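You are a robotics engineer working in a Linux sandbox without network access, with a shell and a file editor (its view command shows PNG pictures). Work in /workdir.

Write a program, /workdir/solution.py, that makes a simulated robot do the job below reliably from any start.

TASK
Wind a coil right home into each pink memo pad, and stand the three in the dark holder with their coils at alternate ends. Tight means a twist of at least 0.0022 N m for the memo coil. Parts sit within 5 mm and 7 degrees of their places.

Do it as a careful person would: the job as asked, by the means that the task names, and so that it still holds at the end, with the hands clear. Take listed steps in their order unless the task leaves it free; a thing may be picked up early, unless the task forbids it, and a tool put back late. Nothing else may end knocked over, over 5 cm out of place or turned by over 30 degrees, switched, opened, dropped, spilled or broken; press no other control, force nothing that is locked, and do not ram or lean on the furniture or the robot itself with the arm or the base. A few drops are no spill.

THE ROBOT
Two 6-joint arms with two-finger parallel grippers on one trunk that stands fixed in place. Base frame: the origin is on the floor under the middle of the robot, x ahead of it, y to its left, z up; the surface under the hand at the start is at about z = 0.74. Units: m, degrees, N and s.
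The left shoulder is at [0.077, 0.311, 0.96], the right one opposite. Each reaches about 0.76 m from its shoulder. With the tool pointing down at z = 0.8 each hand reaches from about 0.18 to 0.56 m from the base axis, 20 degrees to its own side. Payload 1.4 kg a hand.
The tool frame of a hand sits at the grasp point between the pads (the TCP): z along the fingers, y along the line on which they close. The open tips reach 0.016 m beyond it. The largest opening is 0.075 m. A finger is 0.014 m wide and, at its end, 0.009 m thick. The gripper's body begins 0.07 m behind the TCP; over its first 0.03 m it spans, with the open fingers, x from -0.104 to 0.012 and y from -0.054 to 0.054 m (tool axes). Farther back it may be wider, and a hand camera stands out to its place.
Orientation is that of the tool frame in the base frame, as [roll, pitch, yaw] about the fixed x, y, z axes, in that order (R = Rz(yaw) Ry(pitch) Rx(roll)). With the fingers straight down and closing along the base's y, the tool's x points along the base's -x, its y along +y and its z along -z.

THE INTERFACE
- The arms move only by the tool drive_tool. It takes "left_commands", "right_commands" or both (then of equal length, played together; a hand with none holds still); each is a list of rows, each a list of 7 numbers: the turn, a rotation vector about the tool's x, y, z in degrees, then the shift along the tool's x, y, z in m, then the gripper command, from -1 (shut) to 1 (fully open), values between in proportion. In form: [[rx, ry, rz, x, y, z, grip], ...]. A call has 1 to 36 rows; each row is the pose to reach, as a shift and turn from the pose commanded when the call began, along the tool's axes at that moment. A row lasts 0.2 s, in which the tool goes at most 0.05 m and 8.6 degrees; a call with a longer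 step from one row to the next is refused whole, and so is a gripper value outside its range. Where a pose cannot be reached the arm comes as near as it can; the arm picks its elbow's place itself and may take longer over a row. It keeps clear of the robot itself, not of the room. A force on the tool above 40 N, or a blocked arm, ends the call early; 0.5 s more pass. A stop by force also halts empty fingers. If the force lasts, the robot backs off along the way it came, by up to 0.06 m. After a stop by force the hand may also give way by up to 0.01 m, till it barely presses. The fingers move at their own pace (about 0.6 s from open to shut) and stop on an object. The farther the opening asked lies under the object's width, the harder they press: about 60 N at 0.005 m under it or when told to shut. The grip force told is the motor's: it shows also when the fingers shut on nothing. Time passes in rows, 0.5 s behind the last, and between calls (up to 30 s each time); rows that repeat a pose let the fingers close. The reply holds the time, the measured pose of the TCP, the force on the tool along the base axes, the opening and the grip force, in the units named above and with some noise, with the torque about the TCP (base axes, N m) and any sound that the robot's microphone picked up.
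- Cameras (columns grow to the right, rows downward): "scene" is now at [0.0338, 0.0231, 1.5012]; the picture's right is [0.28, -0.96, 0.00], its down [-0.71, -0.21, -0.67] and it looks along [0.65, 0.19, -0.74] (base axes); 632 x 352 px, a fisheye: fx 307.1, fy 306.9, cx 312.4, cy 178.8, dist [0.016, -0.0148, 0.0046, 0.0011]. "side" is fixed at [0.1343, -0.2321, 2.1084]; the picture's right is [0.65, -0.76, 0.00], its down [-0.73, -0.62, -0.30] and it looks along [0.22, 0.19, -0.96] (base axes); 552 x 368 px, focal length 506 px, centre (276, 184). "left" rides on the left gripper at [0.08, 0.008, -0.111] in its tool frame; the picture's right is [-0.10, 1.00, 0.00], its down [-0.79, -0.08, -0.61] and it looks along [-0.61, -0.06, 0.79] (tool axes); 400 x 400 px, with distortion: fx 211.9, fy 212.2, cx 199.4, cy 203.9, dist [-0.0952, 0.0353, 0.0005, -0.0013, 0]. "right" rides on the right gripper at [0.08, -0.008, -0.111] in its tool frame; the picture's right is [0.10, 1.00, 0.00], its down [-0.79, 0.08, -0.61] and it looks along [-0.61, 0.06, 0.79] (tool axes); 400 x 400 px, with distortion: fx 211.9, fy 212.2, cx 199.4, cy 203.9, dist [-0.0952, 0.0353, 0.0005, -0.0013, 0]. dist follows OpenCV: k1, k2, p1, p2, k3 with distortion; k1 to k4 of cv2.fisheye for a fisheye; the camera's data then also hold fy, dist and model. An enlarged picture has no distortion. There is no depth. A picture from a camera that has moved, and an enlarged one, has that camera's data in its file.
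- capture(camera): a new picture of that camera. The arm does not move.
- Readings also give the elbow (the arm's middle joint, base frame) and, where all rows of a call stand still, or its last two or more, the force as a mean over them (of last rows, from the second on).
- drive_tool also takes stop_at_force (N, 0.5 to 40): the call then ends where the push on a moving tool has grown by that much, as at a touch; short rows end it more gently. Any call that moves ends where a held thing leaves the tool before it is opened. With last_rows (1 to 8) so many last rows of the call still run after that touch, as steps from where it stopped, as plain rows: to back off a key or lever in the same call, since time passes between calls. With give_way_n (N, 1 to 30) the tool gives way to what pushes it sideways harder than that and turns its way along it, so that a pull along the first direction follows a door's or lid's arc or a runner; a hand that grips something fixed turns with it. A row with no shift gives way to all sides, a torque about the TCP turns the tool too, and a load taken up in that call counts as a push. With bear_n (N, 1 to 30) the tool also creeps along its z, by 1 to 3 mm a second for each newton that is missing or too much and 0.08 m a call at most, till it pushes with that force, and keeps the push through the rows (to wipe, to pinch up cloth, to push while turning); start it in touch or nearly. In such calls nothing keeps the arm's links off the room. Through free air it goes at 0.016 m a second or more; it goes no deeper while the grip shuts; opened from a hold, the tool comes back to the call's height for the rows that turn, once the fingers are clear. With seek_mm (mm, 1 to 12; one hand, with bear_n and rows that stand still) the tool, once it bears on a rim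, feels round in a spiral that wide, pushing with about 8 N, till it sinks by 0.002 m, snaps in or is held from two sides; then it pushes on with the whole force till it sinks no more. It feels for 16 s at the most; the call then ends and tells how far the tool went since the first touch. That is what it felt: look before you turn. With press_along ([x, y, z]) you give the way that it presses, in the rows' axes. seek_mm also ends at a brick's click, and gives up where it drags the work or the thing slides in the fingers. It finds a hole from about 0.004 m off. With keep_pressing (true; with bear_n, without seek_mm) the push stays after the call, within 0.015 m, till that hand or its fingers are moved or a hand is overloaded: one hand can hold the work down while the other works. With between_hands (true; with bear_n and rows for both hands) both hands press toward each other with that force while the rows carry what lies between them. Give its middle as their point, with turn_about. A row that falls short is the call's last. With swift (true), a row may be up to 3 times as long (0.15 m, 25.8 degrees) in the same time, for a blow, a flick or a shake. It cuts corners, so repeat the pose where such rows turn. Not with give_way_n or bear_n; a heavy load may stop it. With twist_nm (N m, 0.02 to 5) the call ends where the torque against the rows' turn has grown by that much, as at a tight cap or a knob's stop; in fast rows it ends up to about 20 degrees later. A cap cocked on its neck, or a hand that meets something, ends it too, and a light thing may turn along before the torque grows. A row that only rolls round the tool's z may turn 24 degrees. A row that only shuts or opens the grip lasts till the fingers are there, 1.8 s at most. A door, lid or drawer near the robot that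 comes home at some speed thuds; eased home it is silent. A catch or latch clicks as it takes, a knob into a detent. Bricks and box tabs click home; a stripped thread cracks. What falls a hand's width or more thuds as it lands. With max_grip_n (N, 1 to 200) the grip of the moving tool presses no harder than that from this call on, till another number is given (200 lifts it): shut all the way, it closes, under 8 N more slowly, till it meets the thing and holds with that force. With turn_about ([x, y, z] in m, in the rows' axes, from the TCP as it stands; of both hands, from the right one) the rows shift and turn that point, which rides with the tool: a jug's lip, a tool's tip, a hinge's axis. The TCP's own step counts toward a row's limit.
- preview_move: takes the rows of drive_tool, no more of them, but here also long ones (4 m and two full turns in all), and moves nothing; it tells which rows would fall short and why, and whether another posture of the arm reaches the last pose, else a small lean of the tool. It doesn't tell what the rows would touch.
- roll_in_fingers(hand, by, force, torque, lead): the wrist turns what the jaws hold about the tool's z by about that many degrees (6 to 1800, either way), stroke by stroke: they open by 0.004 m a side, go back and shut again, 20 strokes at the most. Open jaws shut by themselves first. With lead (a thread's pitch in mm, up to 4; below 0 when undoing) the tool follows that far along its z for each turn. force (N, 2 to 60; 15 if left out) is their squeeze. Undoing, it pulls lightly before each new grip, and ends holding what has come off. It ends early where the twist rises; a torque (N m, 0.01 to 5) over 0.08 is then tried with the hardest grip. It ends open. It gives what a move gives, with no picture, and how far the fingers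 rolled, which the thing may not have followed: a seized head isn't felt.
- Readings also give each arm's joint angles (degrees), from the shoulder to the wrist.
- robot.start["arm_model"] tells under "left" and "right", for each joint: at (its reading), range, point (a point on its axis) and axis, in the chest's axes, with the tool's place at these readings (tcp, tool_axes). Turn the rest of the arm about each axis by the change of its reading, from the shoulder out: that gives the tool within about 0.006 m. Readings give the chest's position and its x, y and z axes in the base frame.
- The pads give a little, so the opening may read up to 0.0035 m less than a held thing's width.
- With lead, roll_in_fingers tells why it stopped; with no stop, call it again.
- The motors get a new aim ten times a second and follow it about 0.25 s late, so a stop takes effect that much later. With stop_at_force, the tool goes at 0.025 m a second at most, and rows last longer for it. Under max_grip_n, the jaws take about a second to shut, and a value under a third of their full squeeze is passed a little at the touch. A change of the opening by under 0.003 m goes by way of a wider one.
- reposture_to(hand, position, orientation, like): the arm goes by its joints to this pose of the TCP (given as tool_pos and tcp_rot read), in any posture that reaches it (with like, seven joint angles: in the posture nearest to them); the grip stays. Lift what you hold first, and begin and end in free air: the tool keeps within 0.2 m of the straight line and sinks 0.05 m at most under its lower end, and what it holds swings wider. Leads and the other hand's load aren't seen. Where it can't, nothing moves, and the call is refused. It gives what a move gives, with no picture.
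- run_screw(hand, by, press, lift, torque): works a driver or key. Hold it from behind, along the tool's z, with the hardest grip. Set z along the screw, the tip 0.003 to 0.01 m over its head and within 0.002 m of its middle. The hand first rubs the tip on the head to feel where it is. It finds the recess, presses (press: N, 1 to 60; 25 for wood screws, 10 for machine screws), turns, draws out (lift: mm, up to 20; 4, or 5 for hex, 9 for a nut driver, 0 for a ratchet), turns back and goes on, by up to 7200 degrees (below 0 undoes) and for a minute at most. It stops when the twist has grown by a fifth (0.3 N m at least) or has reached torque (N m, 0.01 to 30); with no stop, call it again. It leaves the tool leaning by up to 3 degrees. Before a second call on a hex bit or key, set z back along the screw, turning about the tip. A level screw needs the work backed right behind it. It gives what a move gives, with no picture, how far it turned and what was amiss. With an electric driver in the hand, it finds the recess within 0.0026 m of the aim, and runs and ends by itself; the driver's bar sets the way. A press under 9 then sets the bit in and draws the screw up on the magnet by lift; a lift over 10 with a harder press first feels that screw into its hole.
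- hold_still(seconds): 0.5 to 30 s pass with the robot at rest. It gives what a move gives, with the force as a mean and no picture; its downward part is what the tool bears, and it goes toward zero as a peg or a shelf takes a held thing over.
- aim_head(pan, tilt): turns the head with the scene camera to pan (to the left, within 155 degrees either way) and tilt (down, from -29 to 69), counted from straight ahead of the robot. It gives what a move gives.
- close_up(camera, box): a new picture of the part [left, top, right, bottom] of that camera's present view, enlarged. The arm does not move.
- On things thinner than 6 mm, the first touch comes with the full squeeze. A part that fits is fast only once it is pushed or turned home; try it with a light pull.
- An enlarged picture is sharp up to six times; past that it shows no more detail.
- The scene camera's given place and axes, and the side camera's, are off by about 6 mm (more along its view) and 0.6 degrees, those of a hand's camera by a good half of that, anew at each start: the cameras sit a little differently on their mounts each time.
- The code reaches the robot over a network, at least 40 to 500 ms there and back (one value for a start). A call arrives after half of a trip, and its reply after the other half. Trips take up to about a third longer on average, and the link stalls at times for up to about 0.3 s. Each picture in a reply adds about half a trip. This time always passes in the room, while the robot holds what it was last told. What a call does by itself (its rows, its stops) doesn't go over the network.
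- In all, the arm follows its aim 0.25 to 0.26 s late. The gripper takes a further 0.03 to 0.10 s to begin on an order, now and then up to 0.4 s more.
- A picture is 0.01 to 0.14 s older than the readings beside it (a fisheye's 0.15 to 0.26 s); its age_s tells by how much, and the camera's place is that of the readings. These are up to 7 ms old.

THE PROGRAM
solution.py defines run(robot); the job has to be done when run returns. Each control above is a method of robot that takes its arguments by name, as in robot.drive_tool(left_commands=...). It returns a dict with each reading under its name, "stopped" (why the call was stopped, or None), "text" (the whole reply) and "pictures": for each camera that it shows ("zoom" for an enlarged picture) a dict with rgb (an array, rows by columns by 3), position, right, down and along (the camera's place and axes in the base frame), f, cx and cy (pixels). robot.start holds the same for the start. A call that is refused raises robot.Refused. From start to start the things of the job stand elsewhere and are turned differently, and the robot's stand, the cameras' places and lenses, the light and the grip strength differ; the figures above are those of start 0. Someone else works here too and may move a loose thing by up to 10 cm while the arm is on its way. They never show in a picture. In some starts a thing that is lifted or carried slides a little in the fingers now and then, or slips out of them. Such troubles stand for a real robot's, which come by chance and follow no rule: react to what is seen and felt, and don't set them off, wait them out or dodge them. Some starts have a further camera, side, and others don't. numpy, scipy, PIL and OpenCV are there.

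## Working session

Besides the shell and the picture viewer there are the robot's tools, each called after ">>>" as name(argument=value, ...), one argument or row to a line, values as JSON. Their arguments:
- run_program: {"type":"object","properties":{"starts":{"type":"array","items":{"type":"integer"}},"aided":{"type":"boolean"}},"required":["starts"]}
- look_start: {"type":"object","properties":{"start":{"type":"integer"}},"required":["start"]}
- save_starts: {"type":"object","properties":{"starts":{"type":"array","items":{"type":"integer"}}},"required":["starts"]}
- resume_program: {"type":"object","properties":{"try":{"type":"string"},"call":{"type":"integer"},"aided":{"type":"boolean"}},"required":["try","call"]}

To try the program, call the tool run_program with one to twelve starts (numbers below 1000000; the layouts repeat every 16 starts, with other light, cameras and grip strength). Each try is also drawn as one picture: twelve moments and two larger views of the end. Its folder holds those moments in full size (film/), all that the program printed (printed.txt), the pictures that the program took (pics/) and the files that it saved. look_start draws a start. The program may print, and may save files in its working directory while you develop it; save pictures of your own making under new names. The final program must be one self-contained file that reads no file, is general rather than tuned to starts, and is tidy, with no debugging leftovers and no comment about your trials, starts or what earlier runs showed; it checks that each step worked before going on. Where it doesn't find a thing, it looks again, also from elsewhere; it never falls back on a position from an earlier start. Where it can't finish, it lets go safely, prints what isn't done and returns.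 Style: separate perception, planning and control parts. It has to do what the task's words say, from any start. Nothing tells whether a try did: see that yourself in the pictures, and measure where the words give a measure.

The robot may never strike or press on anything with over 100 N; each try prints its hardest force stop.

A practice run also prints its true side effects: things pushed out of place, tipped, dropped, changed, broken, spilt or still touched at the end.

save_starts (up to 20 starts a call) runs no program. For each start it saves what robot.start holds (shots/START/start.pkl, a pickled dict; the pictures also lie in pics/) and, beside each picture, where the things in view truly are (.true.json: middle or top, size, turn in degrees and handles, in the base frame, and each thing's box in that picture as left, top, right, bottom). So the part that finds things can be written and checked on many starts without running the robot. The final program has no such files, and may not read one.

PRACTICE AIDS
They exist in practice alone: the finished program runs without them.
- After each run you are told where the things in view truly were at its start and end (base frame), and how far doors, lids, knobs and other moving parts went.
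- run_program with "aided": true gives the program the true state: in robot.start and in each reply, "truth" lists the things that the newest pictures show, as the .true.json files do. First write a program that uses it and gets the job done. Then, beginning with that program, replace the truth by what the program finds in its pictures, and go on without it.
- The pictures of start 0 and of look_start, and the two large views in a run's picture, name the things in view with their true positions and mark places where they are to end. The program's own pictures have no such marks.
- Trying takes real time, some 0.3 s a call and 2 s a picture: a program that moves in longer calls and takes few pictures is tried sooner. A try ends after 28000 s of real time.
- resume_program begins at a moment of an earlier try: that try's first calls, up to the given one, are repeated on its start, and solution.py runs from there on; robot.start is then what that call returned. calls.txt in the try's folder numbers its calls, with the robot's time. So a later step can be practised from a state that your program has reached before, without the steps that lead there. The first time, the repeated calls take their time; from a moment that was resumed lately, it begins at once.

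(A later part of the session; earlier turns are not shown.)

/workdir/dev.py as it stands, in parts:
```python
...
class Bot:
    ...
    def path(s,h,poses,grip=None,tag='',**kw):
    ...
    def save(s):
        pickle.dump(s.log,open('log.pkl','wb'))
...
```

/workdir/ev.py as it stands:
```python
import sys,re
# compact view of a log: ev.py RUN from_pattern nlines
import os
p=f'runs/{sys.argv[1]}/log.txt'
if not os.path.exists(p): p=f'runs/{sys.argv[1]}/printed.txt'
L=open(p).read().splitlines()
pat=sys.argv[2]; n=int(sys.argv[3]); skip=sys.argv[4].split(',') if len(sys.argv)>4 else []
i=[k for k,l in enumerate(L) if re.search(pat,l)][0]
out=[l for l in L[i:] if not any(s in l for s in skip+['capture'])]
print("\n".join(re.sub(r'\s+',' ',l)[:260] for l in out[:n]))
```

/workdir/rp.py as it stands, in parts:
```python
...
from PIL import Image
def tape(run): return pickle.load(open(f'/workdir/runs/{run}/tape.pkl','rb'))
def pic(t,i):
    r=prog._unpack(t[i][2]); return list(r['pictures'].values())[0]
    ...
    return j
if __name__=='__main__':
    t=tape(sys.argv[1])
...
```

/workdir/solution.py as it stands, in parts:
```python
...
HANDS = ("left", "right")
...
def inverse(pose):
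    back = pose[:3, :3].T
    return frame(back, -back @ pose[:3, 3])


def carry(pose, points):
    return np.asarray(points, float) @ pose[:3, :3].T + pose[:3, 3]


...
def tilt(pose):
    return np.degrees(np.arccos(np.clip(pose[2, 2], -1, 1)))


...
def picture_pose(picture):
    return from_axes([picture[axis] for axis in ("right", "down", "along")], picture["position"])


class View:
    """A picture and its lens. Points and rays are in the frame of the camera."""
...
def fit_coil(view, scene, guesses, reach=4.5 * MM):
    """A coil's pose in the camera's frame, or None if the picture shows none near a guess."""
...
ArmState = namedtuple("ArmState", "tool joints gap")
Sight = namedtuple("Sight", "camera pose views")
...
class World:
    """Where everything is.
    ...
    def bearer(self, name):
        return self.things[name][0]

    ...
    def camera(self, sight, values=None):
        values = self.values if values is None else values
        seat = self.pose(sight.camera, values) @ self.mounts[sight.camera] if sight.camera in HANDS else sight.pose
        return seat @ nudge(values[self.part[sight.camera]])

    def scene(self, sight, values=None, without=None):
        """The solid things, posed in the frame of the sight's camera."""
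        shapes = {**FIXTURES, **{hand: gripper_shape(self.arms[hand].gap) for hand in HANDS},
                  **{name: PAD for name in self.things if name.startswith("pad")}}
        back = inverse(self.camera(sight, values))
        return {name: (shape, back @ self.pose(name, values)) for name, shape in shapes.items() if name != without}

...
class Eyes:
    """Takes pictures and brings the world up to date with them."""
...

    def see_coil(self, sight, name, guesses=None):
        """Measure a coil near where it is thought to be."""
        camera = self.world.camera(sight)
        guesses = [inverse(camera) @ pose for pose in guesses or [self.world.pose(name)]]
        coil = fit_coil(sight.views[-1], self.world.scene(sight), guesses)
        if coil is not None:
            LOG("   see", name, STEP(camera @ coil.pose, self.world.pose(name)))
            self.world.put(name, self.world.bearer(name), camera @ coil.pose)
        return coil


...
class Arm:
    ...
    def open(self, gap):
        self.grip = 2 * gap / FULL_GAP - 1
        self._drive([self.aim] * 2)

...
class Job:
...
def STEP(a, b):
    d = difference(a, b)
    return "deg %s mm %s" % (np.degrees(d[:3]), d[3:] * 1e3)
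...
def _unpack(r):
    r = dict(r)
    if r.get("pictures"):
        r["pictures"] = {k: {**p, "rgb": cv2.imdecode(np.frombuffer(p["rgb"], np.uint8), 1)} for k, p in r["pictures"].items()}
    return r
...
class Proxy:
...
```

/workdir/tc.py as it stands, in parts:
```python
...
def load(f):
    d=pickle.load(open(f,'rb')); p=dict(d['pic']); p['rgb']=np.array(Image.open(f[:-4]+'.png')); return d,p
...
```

View /workdir/runs/018_start5/film.png

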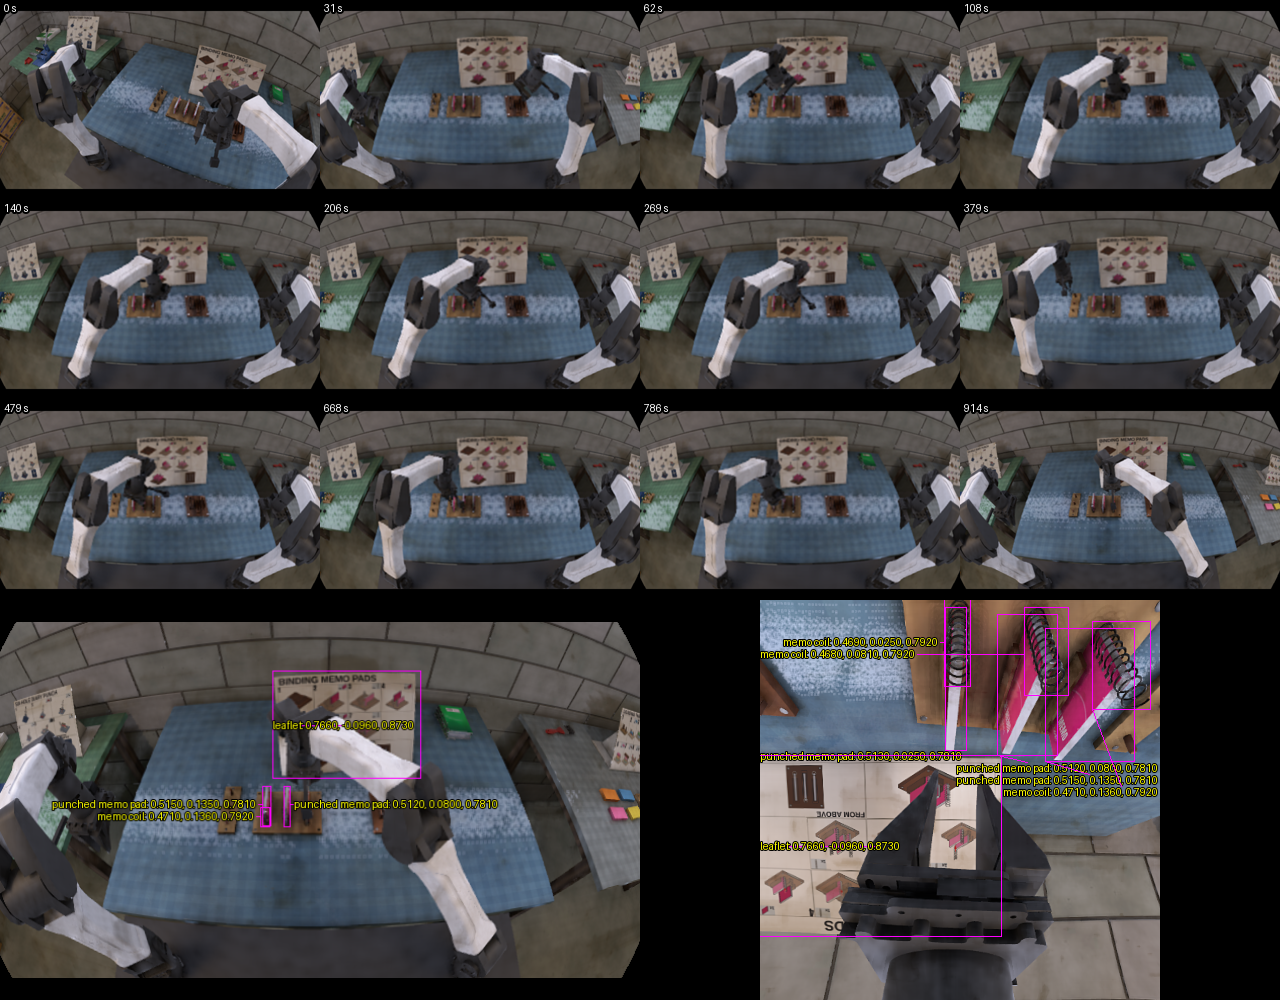

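```bash
cd /workdir; for s in 5 4 2; do echo start $s; grep -E "plate|observe" runs/018_start$s/printed.txt | head -16 | cut -c1-120; python3 ev.py 018_start$s "take pad 1 right" 9 marks,truth,close; done
```

```text
start 5
   plate rack 0.8589665 [0.52 0.08 0.  ]
   plate holder 0.8986175 [ 0.52 -0.22  0.  ]
   plate board 0.96646947 [0.53 0.25 0.  ]
   observe scene 896 1110 deg [-0.31  0.22  0.02] mm [ 2.53  0.93 -6.02]
   observe right 250 283 deg [ 0.64 -3.24  1.51] mm [-2.57 -0.74  9.79]
   observe right 146 176 deg [-0.17 -0.16 -0.25] mm [-2.53 -0.8  -0.95]
   observe right 191 261 deg [-0.31  0.09  0.03] mm [-1.28  0.65 -1.69]
   observe right 324 387 deg [-0.1  -0.06  0.46] mm [ 4.05 -0.06 -3.92]
   observe right 237 297 deg [ 0.18 -0.27  0.03] mm [-0.17  0.93 -0.89]
   observe left 360 437 deg [0.3  0.11 3.14] mm [ 1.87 -1.58 -0.34]
   observe left 242 312 deg [0.05 0.25 0.31] mm [ 1.4   0.66 -0.16]
   observe left 260 303 deg [ 0.11 -0.16  0.  ] mm [1.01 0.51 0.38]
   observe left 345 382 deg [-0.09 -0.19  0.12] mm [0.63 0.82 0.46]
   observe left 374 433 deg [ 0.15 -0.18  0.07] mm [-2.16  2.66 -0.77]
   observe left 319 373 deg [-0.22 -0.2  -0.05] mm [0.   1.34 0.8 ]
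   observe left 277 403 deg [0.1  0.15 0.18] mm [ 1.17  0.99 -1.26]
take pad 1 right [ 0. 0. 0.04 -0. 25. 0. ]
 drive right 2 deg [-0.05 0.22 -0.06] mm [-0.27 0.31 0.75] [1.2, -0.7, -0.6] 0.0286 
 drive right 21 deg [-1.18 1.49 0.02] mm [-5.1 -1.99 -7.24] [2.3, 2.0, 0.3] 0.0286 
 observe right 14 446 deg [-0.51 0.4 0.1 ] mm [-1.27 0.28 -3.08]
 pad 18 229 sd [0.18 0.24 0.16 0.23 0.2 0.2 ]
Traceback (most recent call last):
 File "solution.py", line 1441, in run
 try: _run(p)
 ~~~~^^^
start 4
   plate rack 0.8279635 [0.5  0.09 0.  ]
   plate holder 0.6400922 [ 0.5 -0.2  0. ]
   plate board 0.9506903 [0.51 0.26 0.  ]
   observe scene 879 1115 deg [-0.23 -0.48 -0.01] mm [-4.57  0.24  5.16]
   observe right 248 283 deg [-1.37  3.    1.23] mm [ 0.86  4.64 -3.82]
   observe right 151 176 deg [-0.34 -0.08 -0.08] mm [-0.13  0.5  -0.31]
   observe right 209 261 deg [-0.09  0.06 -0.2 ] mm [0.61 0.47 0.54]
   observe right 334 388 deg [-0.   -0.17  0.03] mm [0.59 1.   0.11]
   observe right 244 295 deg [-0.05  0.12 -0.41] mm [-6.28 -2.06 -1.18]
   observe left 383 463 deg [-0.07  2.69 -1.02] mm [-1.16 11.77 -6.08]
   observe left 272 329 deg [0.06 0.09 0.16] mm [0.18 2.13 0.17]
   observe left 247 299 deg [ 0.13 -0.01 -0.18] mm [-0.09 -2.94  0.73]
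   observe left 346 386 deg [0.19 0.06 0.02] mm [-0.07 -0.63  0.91]
   observe left 378 429 deg [-0.06 -0.15 -0.2 ] mm [ 3.54 -2.3   1.41]
   observe left 270 312 deg [ 0.   -0.26  0.05] mm [2.64 0.63 0.99]
   observe left 258 381 deg [-0.    0.3   0.13] mm [ 0.65  0.46 -0.63]
take pad 1 right [ 0. 0. 0.04 -0. 25. 0. ]
 drive right 2 deg [0.03 0.13 0.1 ] mm [1.5 0.2 1.46] [-0.7, 0.2, -0.2] 0.0288 
 drive right 22 deg [-0.12 0.13 0.2 ] mm [-1.12 -0.3 -0.99] [2.5, 1.8, -0.3] 0.0288 
 observe right 272 379 deg [-0.3 0.03 0.02] mm [ 1.53 -3.33 0.47]
 pad 200 282 sd [0.13 0.1 0.08 0.13 0.13 0.17]
 see pad 1 deg [ 0.22 0.04 -0.11] mm [ 0.14 1.19 -0.05]
 drive right 12 deg [-0.22 0.11 -0.05] mm [-0.27 -0.19 0.75] [-0.3, -0.4, 0.2] 0.0288 
 settle [-0.22 -0.1 0.06] [0.1 0.16 0.8 ]
 drive right 2 deg [-0.04 0.2 0.04] mm [-0.47 0.01 0.25] [1.4, 0.9, 0.2] 0.0066 
start 2
   plate rack 0.9217771 [0.53 0.08 0.  ]
   plate holder 0.8331797 [ 0.53 -0.22  0.  ]
   plate board 0.9980276 [0.54 0.25 0.  ]
   observe scene 900 1089 deg [ 0.13  0.66 -0.07] mm [ 3.41 -0.17 -2.81]
   observe right 251 279 deg [-4.23  1.21  2.54] mm [2.12 1.94 4.36]
   observe right 140 175 deg [-0.55  0.1  -0.11] mm [ 1.17 -1.02  0.14]
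   observe right 182 239 deg [-0.19  0.1  -0.11] mm [-0.06  1.22  0.43]
   observe right 316 388 deg [-0.13 -0.2   0.1 ] mm [ 1.5   0.44 -0.69]
   observe right 240 294 deg [-0.13  0.04 -0.41] mm [-6.81 -2.92 -2.27]
   observe left 410 495 deg [ 1.32  0.49 -5.54] mm [ 0.31  9.14 -0.05]
   observe left 270 324 deg [0.22 0.43 0.22] mm [-1.04  2.38 -0.36]
   observe left 248 298 deg [-0.04 -0.25 -0.12] mm [ 1.14 -0.65  0.64]
   observe left 337 384 deg [-0.   -0.23 -0.04] mm [0.92 0.07 0.69]
   observe left 359 433 deg [ 0.13 -0.2   0.02] mm [-2.79  2.89 -0.94]
   observe left 352 403 deg [-0.23 -0.19 -0.01] mm [0.3  2.22 0.51]
   observe left 292 401 deg [0.05 0.16 0.04] mm [ 0.28  0.34 -0.57]
take pad 1 right [ 0. 0. 0.04 -0. 25. 0. ]
 drive right 2 deg [ 0.18 -0.08 0.12] mm [ 3.31 -1.77 0.1 ] [-0.1, -0.1, 1.0] 0.0284 
 drive right 22 deg [-0.05 0.24 0.02] mm [ 0.89 -1.23 0.08] [1.8, 3.0, 0.6] 0.0284 
 observe right 297 398 deg [-0.51 -0.13 -0.19] mm [ 3.21 -5.01 -1.99]
 pad 181 273 sd [0.14 0.08 0.08 0.11 0.14 0.16]
 see pad 1 deg [ 0.29 -0.33 0.1 ] mm [-0.09 1.14 0.04]
 drive right 12 deg [-0.06 0.12 -0.05] mm [ 0.58 -1.05 0.34] [0.6, 0.9, 0.4] 0.0284 
 settle [-0.09 -0.11 -0.03] [0.75 0.99 0.13]
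 drive right 2 deg [-0.06 0.12 -0.05] mm [ 0.62 -0.39 0.39] [-0.8, -1.3, 0.3] 0.0284 
```

```bash
cd /workdir; python3 - <<'EOF'
from rp import *
t=tape('018_start5'); r=t[311][2]; print(r['text'][:900]); 
print(t[0][2]['arm_model']['right']['range'])
ims=[]
for run,idx in (('018_start2',(446,454,455)),('018_start11',(397,404,405))):
    t=tape(run)
    for i in idx: ims.append(cv2.resize(pic(t,i)['rgb'],(560,560),interpolation=cv2.INTER_CUBIC))
Image.fromarray(np.vstack([np.hstack(ims[:3]),np.hstack(ims[3:])])).save('/tmp/m1.png')
EOF
```

```text
time_s: 913.6
left_tool_pos: [0.2752, 0.4567, 0.9797]
left_tcp_rot: [-179.7, 0.7, 176.9]
left_ft_force: [0.4, -0.2, 0.3]
left_torque: [-0.02, 0.0, 0.0]
left_finger_gap: 0.028
left_grasp_force: 0.1
left_joint angles: [-31.1, 6.0, 0.0, 98.2, 75.3, 89.4, -34.2]
left_elbow: [0.0999, 0.3272, 1.2259]
right_tool_pos: [0.5065, 0.0116, 0.8432]
right_tcp_rot: [-176.2, 20.5, -179.5]
right_ft_force: [2.3, 2.0, 0.3]
right_torque: [0.01, 0.03, 0.01]
right_finger_gap: 0.0286
right_grasp_force: 0.0
right_joint angles: [36.9, 70.6, 0.0, 24.5, 70.4, 105.0, 35.1]
right_elbow: [0.2728, -0.1381, 1.049]
right joints allow a turn about the tool's z of: [80.0, 0.0]
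chest position: [0.0001, -0.0, 0.9599]
chest axes: [[1.0, 0.0, 0.0], [0.0, 1.0, 0.0], [0.0, 0.0, 1.0]]
head pan, tilt: [0.0, 54.9]
[[-148.0, 173.0], [-88.0, 118.0], [0.0, 0.0], [2.0, 175.0], [-88.0, 88.0], [2.0, 178.0], [-118.0, 118.0]]
```

View /tmp/m1.png

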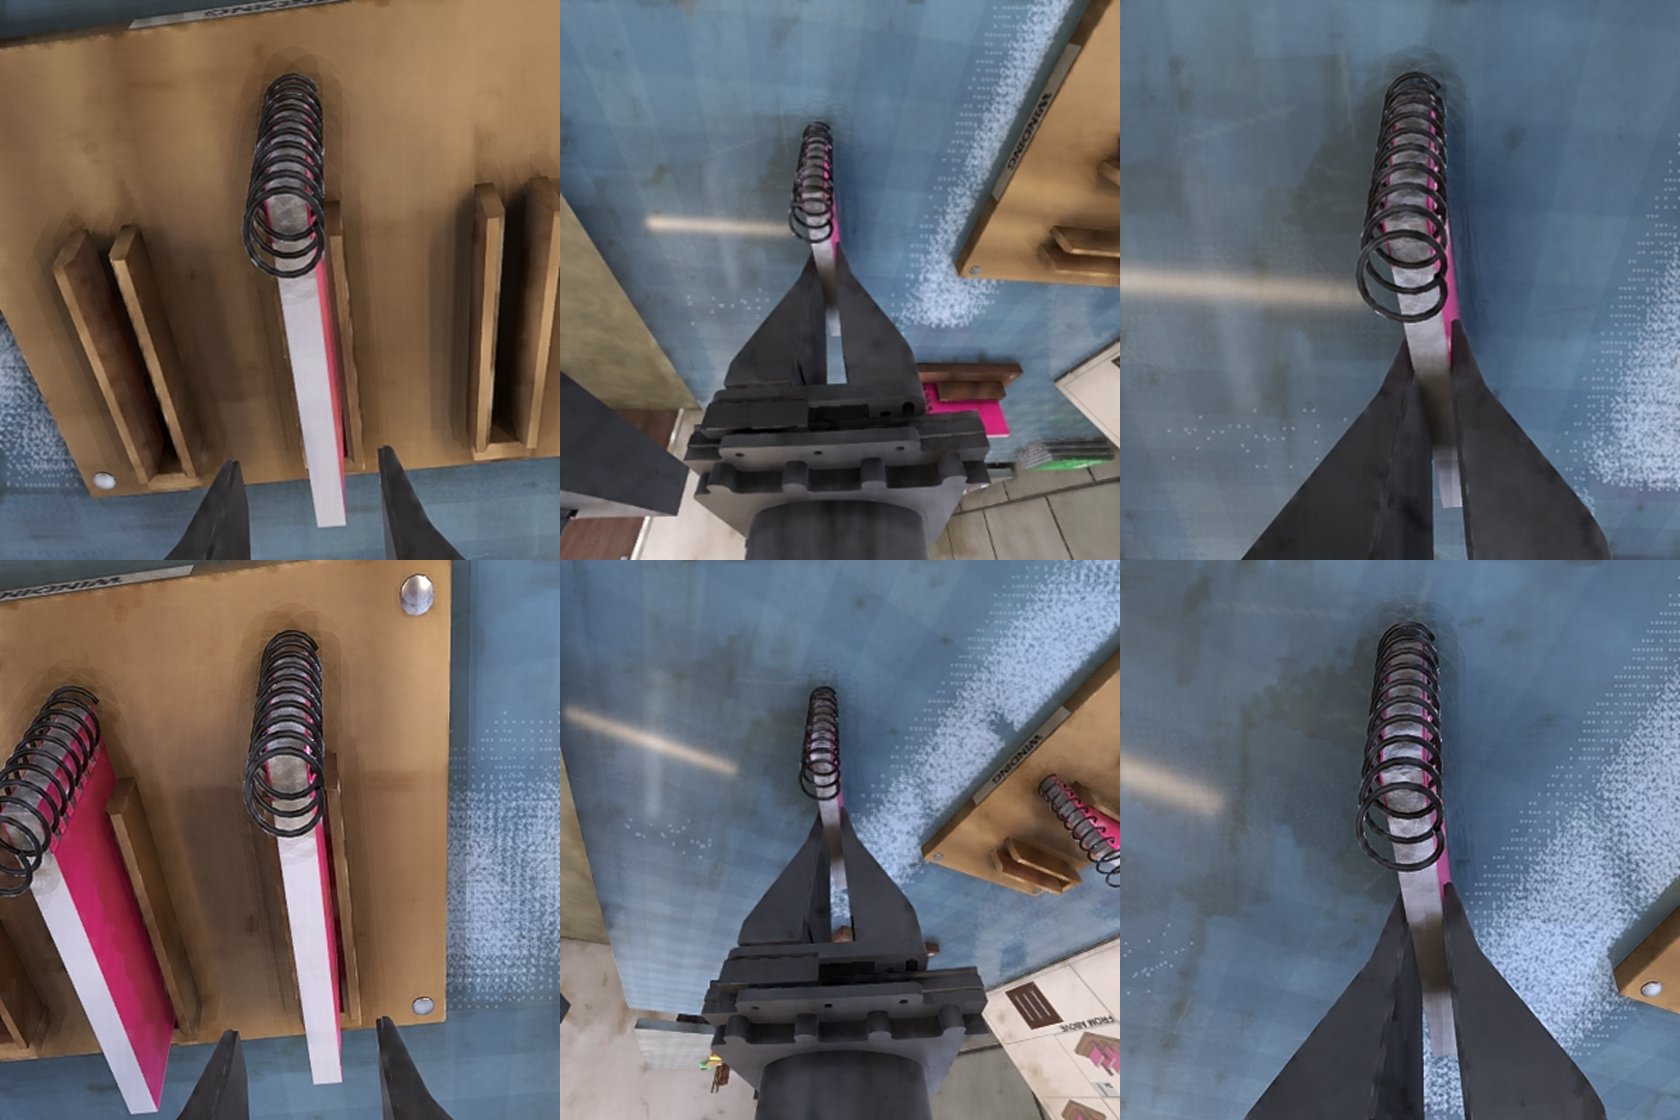

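```bash
cd /workdir; cat > snap.py <<'EOF'
import sys, pickle, io, contextlib, copy, shutil, importlib
run=sys.argv[1]; shutil.copy(f'runs/{run}/solution.py','/tmp/oldprog.py'); sys.path.insert(0,'/tmp')
import oldprog as o
t=pickle.load(open(f'runs/{run}/tape.pkl','rb'))
p=o.Proxy(None,t,10**6); j=o.Job(p); out=[]
def wrap(m):
    orig=getattr(o.Eyes,m)
    def f(self,sight,*a):
        w=self.world
        out.append((len(p._out)-1,m,a,copy.deepcopy(dict(values=w.values,covariance=w.covariance,things=w.things,playing=w.playing,arms={h:tuple(x) for h,x in w.arms.items()}))))
        return orig(self,sight,*a)
    setattr(o.Eyes,m,f)
wrap('see_pad'); wrap('see_coil')
try:
    with contextlib.redirect_stdout(io.StringIO()): j.run()
except BaseException as e: print(repr(e))
pickle.dump(out,open(f'runs/{run}/snaps.pkl','wb'))
EOF
cat >> rp.py <<'EOF'
def snaps(run):
    """yields (index, method, args, eyes, sight)"""
    t=tape(run); start=prog._unpack(t[0][2])
    for i,m,a,st in pickle.load(open(f'/workdir/runs/{run}/snaps.pkl','rb')):
        def make(i=i,st=st):
            import copy
            w=World(start); st=copy.deepcopy(st)
            w.values,w.covariance,w.things,w.playing=st['values'],st['covariance'],st['things'],st['playing']
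            w.arms={h:ArmState(*x) for h,x in st['arms'].items()}
            k=i
            while t[k][0]!='capture': k-=1
            pose=picture_pose(pic(t,k))
            return Eyes(None,w),Sight(t[k][1]['camera'],pose,[View(pic(t,j),pose) for j in range(k,i+1) if t[j][0] in('capture','close_up')]),t[i][2].get('truth')
        yield i,m,a,make
EOF
sed -i "s/^if __name__=='__main__':/def main():/" rp.py; echo "if __name__=='__main__': main()" >> rp.py
(python3 snap.py 018_start2 & python3 snap.py 018_start11; wait); (python3 snap.py 018_start7 & python3 snap.py 018_start5; wait)
cat > ts3.py <<'EOF'
from rp import *
for run in sys.argv[1:]:
  for i,m,a,make in snaps(run):
    if m!='see_pad' or len(a)<2: continue
    e,s,truth=make(); w=e.world; pad,coil=a
    if w.bearer(pad) not in HANDS: continue
    back=inverse(w.camera(s)); g=w.pose(coil)
    with contextlib.redirect_stdout(io.StringIO()): c=fit_coil(s.views[-1],w.scene(s),[back@g])
    tp=min([t for t in truth if 'pad' in t['name']],key=lambda t:np.linalg.norm(np.array(t['centre'])-w.pose(pad)[:3,3]))
    print(run,i,pad,w.bearer(pad),'truth-est',(np.array(tp['centre'])-carry(w.pose(pad),(0,0,.029)))*1e3,'tilt',tp['tilt'],round(tilt(w.pose(pad)),1),'gap',w.arms[w.bearer(pad)].gap, c and (c.marks,c.ends_seen,STEP(inverse(back)@c.pose,g)))
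EOF
python3 ts3.py 018_start2 018_start11 018_start7
```

```text
Trouble('the left arm was stopped: it fell short')
Trouble('the left arm was stopped: it fell short')
Trouble('pad 1 is not where it stood')
018_start2 337 pad 1 right truth-est [6.13 3.09 2.56] tilt 0 0.7 gap 0.0068 (109, np.True_, 'deg [-0.23 -1.01 19.99] mm [-2.05  0.1   0.74]')
018_start2 345 pad 1 right truth-est [8.53 2.93 1.92] tilt 0 0.0 gap 0.0068 (113, np.True_, 'deg [-0.05  0.12 10.  ] mm [-0.06 -0.08  0.15]')
018_start2 350 pad 1 right truth-est [8.78 3.01 3.03] tilt 0 0.1 gap 0.0068 (114, np.True_, 'deg [ 0.1  -0.34 10.  ] mm [-0.12  0.07  0.61]')
018_start2 357 pad 1 right truth-est [9.22 2.89 2.76] tilt 0 0.1 gap 0.0068 (107, np.True_, 'deg [-0.01 -0.41 10.  ] mm [-0.18  0.03  0.7 ]')
018_start2 361 pad 1 right truth-est [9.08 3.48 2.71] tilt 0 0.1 gap 0.0068 (115, np.True_, 'deg [ 0.   -0.35 10.  ] mm [-0.05  0.03  0.57]')
018_start2 364 pad 1 right truth-est [9.11 3.49 3.16] tilt 0 0.2 gap 0.0068 (102, np.True_, 'deg [-0.09 -0.23 10.  ] mm [-0.08 -0.04  0.4 ]')
018_start2 367 pad 1 right truth-est [8.77 3.13 3.03] tilt 0 0.2 gap 0.0068 (85, np.True_, 'deg [-0.03 -0.64 20.  ] mm [0.09 0.08 0.75]')
018_start2 386 pad 3 left truth-est [6.91 1.24 2.31] tilt 0 0.3 gap 0.0072 (83, np.True_, 'deg [-0.37  0.11 50.  ] mm [-0.68  0.39  1.01]')
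018_start2 405 pad 3 right truth-est [7.58 4.23 3.19] tilt 1 0.5 gap 0.007 (84, np.True_, 'deg [ 0.61  0.38 70.  ] mm [-1.45 -0.04  1.93]')
018_start2 411 pad 3 right truth-est [8.84 4.39 3.62] tilt 0 0.0 gap 0.007 (79, np.True_, 'deg [ 0.06 -0.06 70.  ] mm [0.   0.11 1.47]')
018_start2 418 pad 3 right truth-est [8.84 4.13 3.44] tilt 0 0.2 gap 0.007 (82, np.True_, 'deg [-0.12 -0.16 70.  ] mm [-0.13  0.08  1.6 ]')
018_start2 422 pad 3 right truth-est [8.72 3.89 3.65] tilt 0 0.2 gap 0.007 (84, np.True_, 'deg [-0.14 -0.03 70.  ] mm [-0.02  0.09  1.52]')
018_start2 425 pad 3 right truth-est [8.92 3.8  3.65] tilt 0 0.1 gap 0.007 (79, np.True_, 'deg [ 0.18  0.05 70.  ] mm [0.05 0.31 1.29]')
018_start2 430 pad 3 right truth-est [8.88 4.05 3.8 ] tilt 0 0.3 gap 0.007 (84, np.True_, 'deg [ 0.41 -0.12 70.  ] mm [-0.02  0.11  1.59]')
018_start2 433 pad 3 right truth-est [8.6  3.93 3.67] tilt 0 0.2 gap 0.007 (81, np.True_, 'deg [ 0.13 -0.13 70.  ] mm [-0.15  0.21  1.92]')
018_start2 436 pad 3 right truth-est [8.96 3.84 3.69] tilt 0 0.2 gap 0.007 (64, np.True_, 'deg [ 0.14  0.46 70.  ] mm [0.01 0.04 1.14]')
018_start2 455 pad 2 left truth-est [ 7.41  2.   -2.71] tilt 0 0.2 gap 0.0068 (63, np.True_, 'deg [-0.46 -0.08 70.  ] mm [ 0.17  0.38 -3.62]')
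018_start11 343 pad 1 right truth-est [6.92 2.4  1.12] tilt 1 0.4 gap 0.0072 (117, np.True_, 'deg [-0.2  -0.46 20.  ] mm [-1.48  0.48  0.83]')
018_start11 353 pad 1 right truth-est [8.5  2.   1.11] tilt 0 0.1 gap 0.0072 (116, np.True_, 'deg [-0.16 -0.45 10.  ] mm [ 0.05 -0.22  0.59]')
018_start11 358 pad 1 right truth-est [8.57 1.79 0.72] tilt 0 0.1 gap 0.0072 (116, np.True_, 'deg [ 0.12 -0.18 20.  ] mm [-0.05  0.18  0.62]')
018_start11 363 pad 1 right truth-est [8.8 1.8 0.7] tilt 0 0.3 gap 0.0072 (108, np.True_, 'deg [-0.08 -0.17 20.  ] mm [0.12 0.02 0.47]')
018_start11 375 pad 1 right truth-est [8.42 1.67 1.03] tilt 0 0.2 gap 0.0072 (111, np.True_, 'deg [-0.04 -0.01 20.  ] mm [ 0.02 -0.01  0.38]')
018_start11 381 pad 1 right truth-est [8.92 1.65 1.16] tilt 0 0.1 gap 0.0072 (117, np.True_, 'deg [-0.06 -0.12 20.  ] mm [0.03 0.02 0.43]')
018_start11 384 pad 1 right truth-est [8.94 1.79 1.22] tilt 0 0.2 gap 0.0072 (97, np.True_, 'deg [-0.   -0.14 20.  ] mm [0.01 0.05 0.43]')
018_start11 387 pad 1 right truth-est [8.48 1.57 1.65] tilt 0 0.1 gap 0.0072 (94, np.True_, 'deg [ 0.07 -0.38 20.  ] mm [-0.09  0.09  0.72]')
018_start11 405 pad 3 left truth-est [ 7.06  0.88 -7.36] tilt 0 0.4 gap 0.0072 (65, np.True_, 'deg [-0.39 -0.05 60.  ] mm [-0.49 -0.43 -7.08]')
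018_start7 330 pad 1 right truth-est [  3.9  -11.87   0.11] tilt 1 0.7 gap 0.0075 (109, np.True_, 'deg [-0.37 -0.32 20.  ] mm [ 0.25 -0.52  1.76]')
018_start7 336 pad 1 right truth-est [  3.35 -11.43  -1.06] tilt 0 0.1 gap 0.0075 (116, np.True_, 'deg [ 0.18 -0.25 20.  ] mm [-0.05  0.14  0.69]')
018_start7 345 pad 1 right truth-est [  3.36 -11.61  -0.95] tilt 0 0.2 gap 0.0075 (118, np.True_, 'deg [ 0.28 -0.05 10.  ] mm [-0.09  0.24  0.26]')
018_start7 353 pad 1 right truth-est [  3.31 -11.55  -0.91] tilt 0 0.2 gap 0.0075 (125, np.True_, 'deg [-0.01  0.02 20.  ] mm [ 0.02 -0.09  0.43]')
018_start7 365 pad 1 right truth-est [  3.8  -11.05  -1.36] tilt 0 0.1 gap 0.0075 (111, np.True_, 'deg [ 0.16 -0.14 20.  ] mm [-0.09  0.13  0.6 ]')
018_start7 368 pad 1 right truth-est [  3.46 -11.1   -1.02] tilt 0 0.1 gap 0.0075 (118, np.True_, 'deg [ 0.17 -0.07 20.  ] mm [0.02 0.11 0.41]')
018_start7 371 pad 1 right truth-est [  3.34 -11.73  -1.33] tilt 0 0.2 gap 0.0075 (107, np.True_, 'deg [-0.78 -0.1  20.  ] mm [ 0.16 -0.82  0.5 ]')
018_start7 389 pad 3 left truth-est [10.76 -5.2  -0.52] tilt 0 0.4 gap 0.0075 (90, np.True_, 'deg [-0.04 -0.07 60.  ] mm [-0.7   0.59  0.79]')
018_start7 409 pad 3 right truth-est [ 6.56 -9.96  0.83] tilt 1 0.4 gap 0.0071 (90, np.True_, 'deg [ 0.31 -0.27 70.  ] mm [-0.06  1.27  2.65]')
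018_start7 419 pad 3 right truth-est [  6.11 -10.7    0.37] tilt 0 0.2 gap 0.0071 (87, np.True_, 'deg [ 0.14 -0.29 70.  ] mm [-0.14 -0.05  1.92]')
018_start7 424 pad 3 right truth-est [  6.7  -10.36   0.06] tilt 0 0.2 gap 0.0071 (87, np.True_, 'deg [ 0.35 -0.22 70.  ] mm [-0.01  0.22  1.62]')
018_start7 428 pad 3 right truth-est [  5.74 -10.73   0.43] tilt 0 0.2 gap 0.0071 (87, np.True_, 'deg [ 0.15 -0.39 70.  ] mm [-0.16  0.13  1.97]')
018_start7 431 pad 3 right truth-est [  6.04 -10.58  -0.32] tilt 0 0.1 gap 0.0071 (88, np.True_, 'deg [ 0.17 -0.14 70.  ] mm [-0.1   0.09  1.5 ]')
018_start7 434 pad 3 right truth-est [  6.79 -11.2    0.54] tilt 0 0.2 gap 0.0071 (84, np.True_, 'deg [ 0.26 -0.23 70.  ] mm [-0.1   0.19  1.88]')
018_start7 452 pad 2 left truth-est [10.65 -3.85 -0.01] tilt 0 0.7 gap 0.0072 (88, np.True_, 'deg [-0.49  0.5  60.  ] mm [-1.15  1.81  1.92]')
018_start7 471 pad 2 right truth-est [  1.42  20.2  -30.13] tilt 0 0.4 gap 0.0078 None
018_start7 477 pad 2 right truth-est [  0.13  24.39 -23.68] tilt 0 0.1 gap 0.0078 None
018_start7 480 pad 2 right truth-est [ -0.34  24.58 -13.23] tilt 0 0.4 gap 0.0078 None
018_start7 483 pad 2 right truth-est [  5.95 -10.39   3.88] tilt 2 0.6 gap 0.0078 None
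```

```bash
cd /workdir; python3 - <<'EOF'
from rp import *
import collections
for s in range(12):
    t=tape(f'018_start{s}')
    out=[]
    for h in HANDS:
        J=np.array([c[2][f'{h}_joint angles'] for c in t if c[0]=='drive_tool' and f'{h}_commands' in c[1]])
        F=np.array([c[2][f'{h}_ft_force'] for c in t if c[0]=='drive_tool' and f'{h}_commands' in c[1]])
        out.append((h,'elbow',J[:,3].min(),J[:,3].max(),'j5',J[:,4].max(),'j7',J[:,6].min(),J[:,6].max(),'F90',np.percentile(np.linalg.norm(F,axis=1),[50,90,100]).round(1).tolist()))
    keys=collections.Counter(k for c in t for k in c[2] if k not in t[3][2] and k not in t[0][2])
    notes=collections.Counter(l[:60] for c in t[1:] for l in c[2].get('text','').splitlines() if not any(l.startswith(p) for p in ('time','left_','right_','chest','head')) and c[0]=='drive_tool')
    print(s,*[' '.join(map(str,o)) for o in out]); 
    if s in(0,5,7,11): print('    ',dict(keys),notes.most_common(8))
EOF
python3 ev.py 018_start7 "take pad 2 right" 60 marks,settle,observe,close_up | cut -c1-200 | sed 's/truth.*y0.0 t0 f0.752; pad \(.*\); pad .*/T \1/' | tail -n 42 | head -30
```

```text
0 left elbow 29.2 108.9 j5 79.2 j7 -101.7 104.1 F90 [1.7, 3.1, 5.2] right elbow 21.5 124.1 j5 75.9 j7 -97.0 108.1 F90 [1.1, 2.0, 6.0]
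     {'left_mean force': 135, 'right_mean force': 135, "left joints allow a turn about the tool's z of": 278, "right joints allow a turn about the tool's z of": 94, 'taken': 74, '7.13 times; it has an f, cx and cy of its own': 1, '7.68 times; it has an f, cx and cy of its own': 2, '3.75 times; it has an f, cx and cy of its own': 1, '3.08 times; it has an f, cx and cy of its own': 2, '3.19 times; it has an f, cx and cy of its own': 2, '3.24 times; it has an f, cx and cy of its own': 1, '3.16 times; it has an f, cx and cy of its own': 2, '3.18 times; it has an f, cx and cy of its own': 1, '3.32 times; it has an f, cx and cy of its own': 1, '3.21 times; it has an f, cx and cy of its own': 1, '3.29 times; it has an f, cx and cy of its own': 1, '3.26 times; it has an f, cx and cy of its own': 1, '3.31 times; it has an f, cx and cy of its own': 1, '3.99 times; it has an f, cx and cy of its own': 1, '3.28 times; it has an f, cx and cy of its own': 1, '3.34 times; it has an f, cx and cy of its own': 1, '3.37 times; it has an f, cx and cy of its own': 2, '3.03 times; it has an f, cx and cy of its own': 1, '3.39 times; it has an f, cx and cy of its own': 2, '3.52 times; it has an f, cx and cy of its own': 1, '3.55 times; it has an f, cx and cy of its own': 2, '3.45 times; it has an f, cx and cy of its own': 1, '3.68 times; it has an f, cx and cy of its own': 1, '4.04 times; it has an f, cx and cy of its own': 1, '3.30 times; it has an f, cx and cy of its own': 2, '3.27 times; it has an f, cx and cy of its own': 1, '3.36 times; it has an f, cx and cy of its own': 1, '3.58 times; it has an f, cx and cy of its own': 1, '3.48 times; it has an f, cx and cy of its own': 1, '3.82 times; it has an f, cx and cy of its own': 1, '2.38 times; it has an f, cx and cy of its own': 2, '2.05 times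; it has an f, cx and cy of its own': 1, '2.07 times; it has an f, cx and cy of its own': 2, '2.06 times; it has an f, cx and cy of its own': 1, '2.37 times; it has an f, cx and cy of its own': 1, '2.42 times; it has an f, cx and cy of its own': 1, '2.01 times; it has an f, cx and cy of its own': 1, '2.35 times; it has an f, cx and cy of its own': 1, '2.46 times; it has an f, cx and cy of its own': 1, '1.97 times; it has an f, cx and cy of its own': 8, '2.32 times; it has an f, cx and cy of its own': 1, '2.00 times; it has an f, cx and cy of its own': 1, '2.27 times; it has an f, cx and cy of its own': 1, '2.28 times; it has an f, cx and cy of its own': 1, '1.87 times; it has an f, cx and cy of its own': 4, '2.26 times; it has an f, cx and cy of its own': 1} [("right joints allow a turn about the tool's z of: [110.0, -13", 36), ("left joints allow a turn about the tool's z of: [10.0, -50.0", 31), ("left joints allow a turn about the tool's z of: [40.0, -10.0", 30), ("left joints allow a turn about the tool's z of: [20.0, -220.", 29), ("left joints allow a turn about the tool's z of: [190.0, -40.", 23), ("left joints allow a turn about the tool's z of: [40.0, -20.0", 22), ("left joints allow a turn about the tool's z of: [150.0, -90.", 21), ("left joints allow a turn about the tool's z of: [230.0, -10.", 18)]
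1 left elbow 21.5 107.5 j5 79.1 j7 -96.7 109.4 F90 [1.4, 2.7, 6.4] right elbow 41.5 126.5 j5 75.9 j7 -98.8 105.6 F90 [1.2, 2.1, 5.1]
2 left elbow 29.5 114.6 j5 77.8 j7 -96.0 109.4 F90 [1.2, 2.9, 29.5] right elbow 42.5 127.5 j5 74.8 j7 -89.0 108.2 F90 [1.1, 1.8, 4.3]
3 left elbow 36.6 121.1 j5 76.8 j7 -113.5 111.8 F90 [1.2, 2.0, 8.6] right elbow 57.5 123.0 j5 74.9 j7 -80.8 108.5 F90 [1.1, 1.9, 5.4]
4 left elbow 35.0 114.9 j5 78.5 j7 -96.8 111.0 F90 [1.2, 2.4, 5.3] right elbow 43.2 127.7 j5 75.4 j7 -89.2 107.2 F90 [1.2, 1.8, 5.0]
5 left elbow 28.4 114.4 j5 77.9 j7 -111.9 110.3 F90 [1.2, 2.3, 3.5] right elbow 24.5 121.2 j5 79.2 j7 -89.8 57.8 F90 [1.2, 3.0, 3.1]
     {'left_mean force': 101, 'right_mean force': 101, "left joints allow a turn about the tool's z of": 218, "right joints allow a turn about the tool's z of": 9, 'taken': 46, '7.15 times; it has an f, cx and cy of its own': 1, '7.68 times; it has an f, cx and cy of its own': 2, '4.06 times; it has an f, cx and cy of its own': 1, '3.31 times; it has an f, cx and cy of its own': 1, '3.43 times; it has an f, cx and cy of its own': 5, '3.49 times; it has an f, cx and cy of its own': 2, '3.42 times; it has an f, cx and cy of its own': 2, '3.65 times; it has an f, cx and cy of its own': 1, '3.45 times; it has an f, cx and cy of its own': 1, '3.55 times; it has an f, cx and cy of its own': 1, '3.71 times; it has an f, cx and cy of its own': 1, '3.54 times; it has an f, cx and cy of its own': 1, '3.57 times; it has an f, cx and cy of its own': 1, '4.18 times; it has an f, cx and cy of its own': 1, '3.33 times; it has an f, cx and cy of its own': 1, '3.27 times; it has an f, cx and cy of its own': 1, '3.36 times; it has an f, cx and cy of its own': 1, '3.69 times; it has an f, cx and cy of its own': 1, '3.48 times; it has an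 f, cx and cy of its own': 1, '3.51 times; it has an f, cx and cy of its own': 2, '3.90 times; it has an f, cx and cy of its own': 1, '4.09 times; it has an f, cx and cy of its own': 1, '3.32 times; it has an f, cx and cy of its own': 1, '3.37 times; it has an f, cx and cy of its own': 1, '3.38 times; it has an f, cx and cy of its own': 1, '3.03 times; it has an f, cx and cy of its own': 1, '3.11 times; it has an f, cx and cy of its own': 1, '3.59 times; it has an f, cx and cy of its own': 1, '3.82 times; it has an f, cx and cy of its own': 1, '2.32 times; it has an f, cx and cy of its own': 1} [("left joints allow a turn about the tool's z of: [20.0, -220.", 24), ("left joints allow a turn about the tool's z of: [0.0, -240.0", 23), ("left joints allow a turn about the tool's z of: [230.0, 0.0]", 20), ("left joints allow a turn about the tool's z of: [30.0, -30.0", 18), ("left joints allow a turn about the tool's z of: [140.0, -90.", 17), ("left joints allow a turn about the tool's z of: [30.0, -40.0", 16), ("left joints allow a turn about the tool's z of: [50.0, -30.0", 12), ("left joints allow a turn about the tool's z of: [30.0, -60.0", 10)]
6 left elbow 30.5 114.5 j5 77.0 j7 -109.2 113.0 F90 [1.3, 2.1, 4.9] right elbow 39.5 126.0 j5 74.9 j7 -88.6 108.3 F90 [1.0, 1.8, 3.9]
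7 left elbow 45.0 117.6 j5 75.2 j7 -97.7 110.7 F90 [1.4, 2.4, 5.1] right elbow 39.8 126.4 j5 75.4 j7 -91.0 106.6 F90 [1.1, 1.7, 5.3]
     {'left_mean force': 125, 'right_mean force': 125, "left joints allow a turn about the tool's z of": 253, "right joints allow a turn about the tool's z of": 90, 'taken': 76, '7.14 times; it has an f, cx and cy of its own': 1, '7.68 times; it has an f, cx and cy of its own': 2, '4.06 times; it has an f, cx and cy of its own': 2, '3.27 times; it has an f, cx and cy of its own': 1, '3.43 times; it has an f, cx and cy of its own': 1, '3.40 times; it has an f, cx and cy of its own': 6, '3.39 times; it has an f, cx and cy of its own': 1, '2.78 times; it has an f, cx and cy of its own': 1, '3.19 times; it has an f, cx and cy of its own': 1, '3.46 times; it has an f, cx and cy of its own': 1, '3.38 times; it has an f, cx and cy of its own': 1, '3.34 times; it has an f, cx and cy of its own': 3, '3.52 times; it has an f, cx and cy of its own': 2, '3.76 times; it has an f, cx and cy of its own': 1, '4.10 times; it has an f, cx and cy of its own': 1, '3.20 times; it has an f, cx and cy of its own': 1, '3.25 times; it has an f, cx and cy of its own': 1, '3.37 times; it has an f, cx and cy of its own': 2, '3.63 times; it has an f, cx and cy of its own': 1, '3.59 times; it has an f, cx and cy of its own': 1, '3.53 times; it has an f, cx and cy of its own': 1, '3.87 times; it has an f, cx and cy of its own': 1, '3.44 times; it has an f, cx and cy of its own': 1, '3.35 times; it has an f, cx and cy of its own': 1, '3.31 times; it has an f, cx and cy of its own': 1, '3.60 times; it has an f, cx and cy of its own': 1, '3.49 times; it has an f, cx and cy of its own': 1, '3.84 times; it has an f, cx and cy of its own': 1, '2.35 times; it has an f, cx and cy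 of its own': 1, '2.19 times; it has an f, cx and cy of its own': 1, '2.22 times; it has an f, cx and cy of its own': 4, '2.20 times; it has an f, cx and cy of its own': 1, '2.21 times; it has an f, cx and cy of its own': 1, '2.31 times; it has an f, cx and cy of its own': 1, '2.51 times; it has an f, cx and cy of its own': 2, '2.08 times; it has an f, cx and cy of its own': 1, '2.45 times; it has an f, cx and cy of its own': 1, '2.53 times; it has an f, cx and cy of its own': 1, '2.10 times; it has an f, cx and cy of its own': 4, '2.11 times; it has an f, cx and cy of its own': 2, '2.47 times; it has an f, cx and cy of its own': 1, '2.06 times; it has an f, cx and cy of its own': 1, '2.44 times; it has an f, cx and cy of its own': 1, '2.40 times; it has an f, cx and cy of its own': 2, '1.97 times; it has an f, cx and cy of its own': 1, '2.02 times; it has an f, cx and cy of its own': 1, '2.04 times; it has an f, cx and cy of its own': 1, '2.05 times; it has an f, cx and cy of its own': 1} [("right joints allow a turn about the tool's z of: [110.0, -12", 33), ("left joints allow a turn about the tool's z of: [20.0, -210.", 30), ("right joints allow a turn about the tool's z of: [110.0, -13", 29), ("left joints allow a turn about the tool's z of: [150.0, -90.", 29), ("left joints allow a turn about the tool's z of: [20.0, -220.", 29), ("left joints allow a turn about the tool's z of: [230.0, -10.", 26), ("left joints allow a turn about the tool's z of: [20.0, -50.0", 16), ("left joints allow a turn about the tool's z of: [230.0, 0.0]", 16)]
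8 left elbow 25.9 114.3 j5 78.8 j7 -96.9 111.2 F90 [1.3, 2.5, 7.1] right elbow 34.8 124.2 j5 76.4 j7 -88.4 108.0 F90 [1.1, 2.5, 20.5]
9 left elbow 18.2 113.3 j5 81.7 j7 -112.7 109.5 F90 [1.3, 2.3, 5.5] right elbow 33.7 123.8 j5 77.3 j7 -93.3 102.9 F90 [1.1, 1.9, 3.6]
10 left elbow 65.8 134.7 j5 75.8 j7 -112.6 107.8 F90 [1.0, 1.8, 10.1] right elbow 64.7 128.2 j5 77.4 j7 -74.1 112.6 F90 [1.0, 2.0, 5.2]
11 left elbow 32.4 114.4 j5 77.1 j7 -96.9 111.1 F90 [1.2, 2.7, 25.0] right elbow 42.6 126.7 j5 75.3 j7 -90.5 57.7 F90 [1.0, 1.6, 5.5]
     {'left_mean force': 112, 'right_mean force': 112, "left joints allow a turn about the tool's z of": 258, "right joints allow a turn about the tool's z of": 47, 'taken': 61, '7.05 times; it has an f, cx and cy of its own': 1, '7.68 times; it has an f, cx and cy of its own': 2, '4.13 times; it has an f, cx and cy of its own': 2, '3.38 times; it has an f, cx and cy of its own': 3, '3.49 times; it has an f, cx and cy of its own': 6, '3.44 times; it has an f, cx and cy of its own': 1, '3.46 times; it has an f, cx and cy of its own': 4, '3.30 times; it has an f, cx and cy of its own': 1, '3.45 times; it has an f, cx and cy of its own': 1, '3.52 times; it has an f, cx and cy of its own': 4, '3.62 times; it has an f, cx and cy of its own': 2, '3.61 times; it has an f, cx and cy of its own': 3, '3.36 times; it has an f, cx and cy of its own': 1, '3.43 times; it has an f, cx and cy of its own': 2, '3.65 times; it has an f, cx and cy of its own': 1, '3.55 times; it has an f, cx and cy of its own': 1, '4.18 times; it has an f, cx and cy of its own': 1, '3.39 times; it has an f, cx and cy of its own': 1, '3.66 times; it has an f, cx and cy of its own': 1, '3.54 times; it has an f, cx and cy of its own': 1, '3.90 times; it has an f, cx and cy of its own':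 1, '2.22 times; it has an f, cx and cy of its own': 1, '2.06 times; it has an f, cx and cy of its own': 1, '2.05 times; it has an f, cx and cy of its own': 3, '2.04 times; it has an f, cx and cy of its own': 2, '2.03 times; it has an f, cx and cy of its own': 2, '2.14 times; it has an f, cx and cy of its own': 1, '2.52 times; it has an f, cx and cy of its own': 1, '2.10 times; it has an f, cx and cy of its own': 1, '2.11 times; it has an f, cx and cy of its own': 1} [("right joints allow a turn about the tool's z of: [110.0, -13", 35), ("left joints allow a turn about the tool's z of: [20.0, -210.", 30), ("left joints allow a turn about the tool's z of: [20.0, -220.", 29), ("left joints allow a turn about the tool's z of: [230.0, -10.", 26), ("left joints allow a turn about the tool's z of: [30.0, -40.0", 21), ("left joints allow a turn about the tool's z of: [150.0, -90.", 20), ("left joints allow a turn about the tool's z of: [30.0, -30.0", 16), ("left joints allow a turn about the tool's z of: [40.0, -40.0", 14)]
 drive right 2 deg [-0.01 -0. 0.04] mm [ 0.75 -0.07 -0.2 ] [0.3, -0.1, -0.4] 0.0283 
 drive right 21 deg [-0.02 -0.15 -0.16] mm [-0.62 -0.26 0.11] [0.4, 0.6, 0.0] 0.0283 
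 T [0.348, 0.015, 0.769] y-81.0 t0 f0.74
 pad 186 271 sd [0.14 0.36 0.06 0.25 0.13 0.26]
 see pad 2 deg [ 0.28 0.34 -0.36] mm [-0.99 0.31 0.65]
 drive right 12 deg [-0.12 -0.1 -0.27] mm [0.57 0.85 2.29] [0.0, -0.2, 0.3] 0.0283 
 drive right 2 deg [-0.22 -0.11 -0.37] mm [0.07 0.05 1.1 ] [0.1, 0.3, -0.3] 0.0283 
 drive right 2 deg [-0.03 -0.08 0.03] mm [-0.03 0.45 0.4 ] [0.2, 0.1, 0.2] 0.0077 
 drive right 7 deg [-0.14 -0. 0.15] mm [-0.88 0.71 -2.32] [-0.1, -1.1, -0.9] 0.0077 
 drive right 24 deg [-0.1 -0.15 -0.14] mm [-1.96 0.27 -0.02] [-0.9, 0.1, 0.3] 0.0078 
 T [0.521, -0.215, 0.813] y180.0 t1 f0.783
 pad 127 164 sd [0.08 0.44 0.13 0.45 0.08 0.42]
 see pad 2 deg [-0.21 1.25 0.03] mm [ 1.34 0.77 -1.97]
 centre_on right [0.45]
 drive right 4 deg [-0.12 0.44 -0.08] mm [-1.02 0.47 -1.03] [-1.0, -0.6, 0.4] 0.0078 
 drive right 2 deg [-0.02 0.35 -0.06] mm [-0.93 0.73 -0.56] [-0.3, 0.2, 0.2] 0.0078 
 drive right 2 deg [-0.02 0.35 -0.06] mm [-0.94 1.06 -0.56] [-0.6, 1.0, -0.9] 0.0078 
 drive right 2 deg [-0.02 0.25 -0.16] mm [-0.45 0.98 -0.25] [-0.1, 0.9, -1.6] 0.0078 
 T [0.52, -0.22, 0.808] y180.0 t2 f0.778
 pad 130 162 sd [0.09 0.4 0.1 0.25 0.07 0.33]
 see pad 2 deg [ 0.02 -0.32 -0.1 ] mm [ 1.32 0.1 -0.71]
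 ends [-29.47 0.01 23.06 37.53 -0.28 22.77]
 drive right 8 deg [-0.01 0.15 -0.06] mm [-1.38 0.88 0.53] [0.1, 0.1, -0.5] 0.0078 
 entry [-6.71 -0.14 13.17]
 T [0.52, -0.22, 0.798] y180.0 t2 f0.768
 pad 119 164 sd [0.11 0.41 0.12 0.23 0.08 0.32]
 see pad 2 deg [ 0.12 -0.21 0.15] mm [ 0.31 0.26 -0.26]
 drive right 8 deg [ 0.08 0.15 -0.04] mm [-0.07 1.15 -0.12] [1.3, 0.9, -0.2] 0.0078 
 T [0.515, -0.221, 0.787] y180.0 t2 f0.757
 pad 101 131 sd [0.16 0.48 0.14 0.64 0.12 0.6 ]
```

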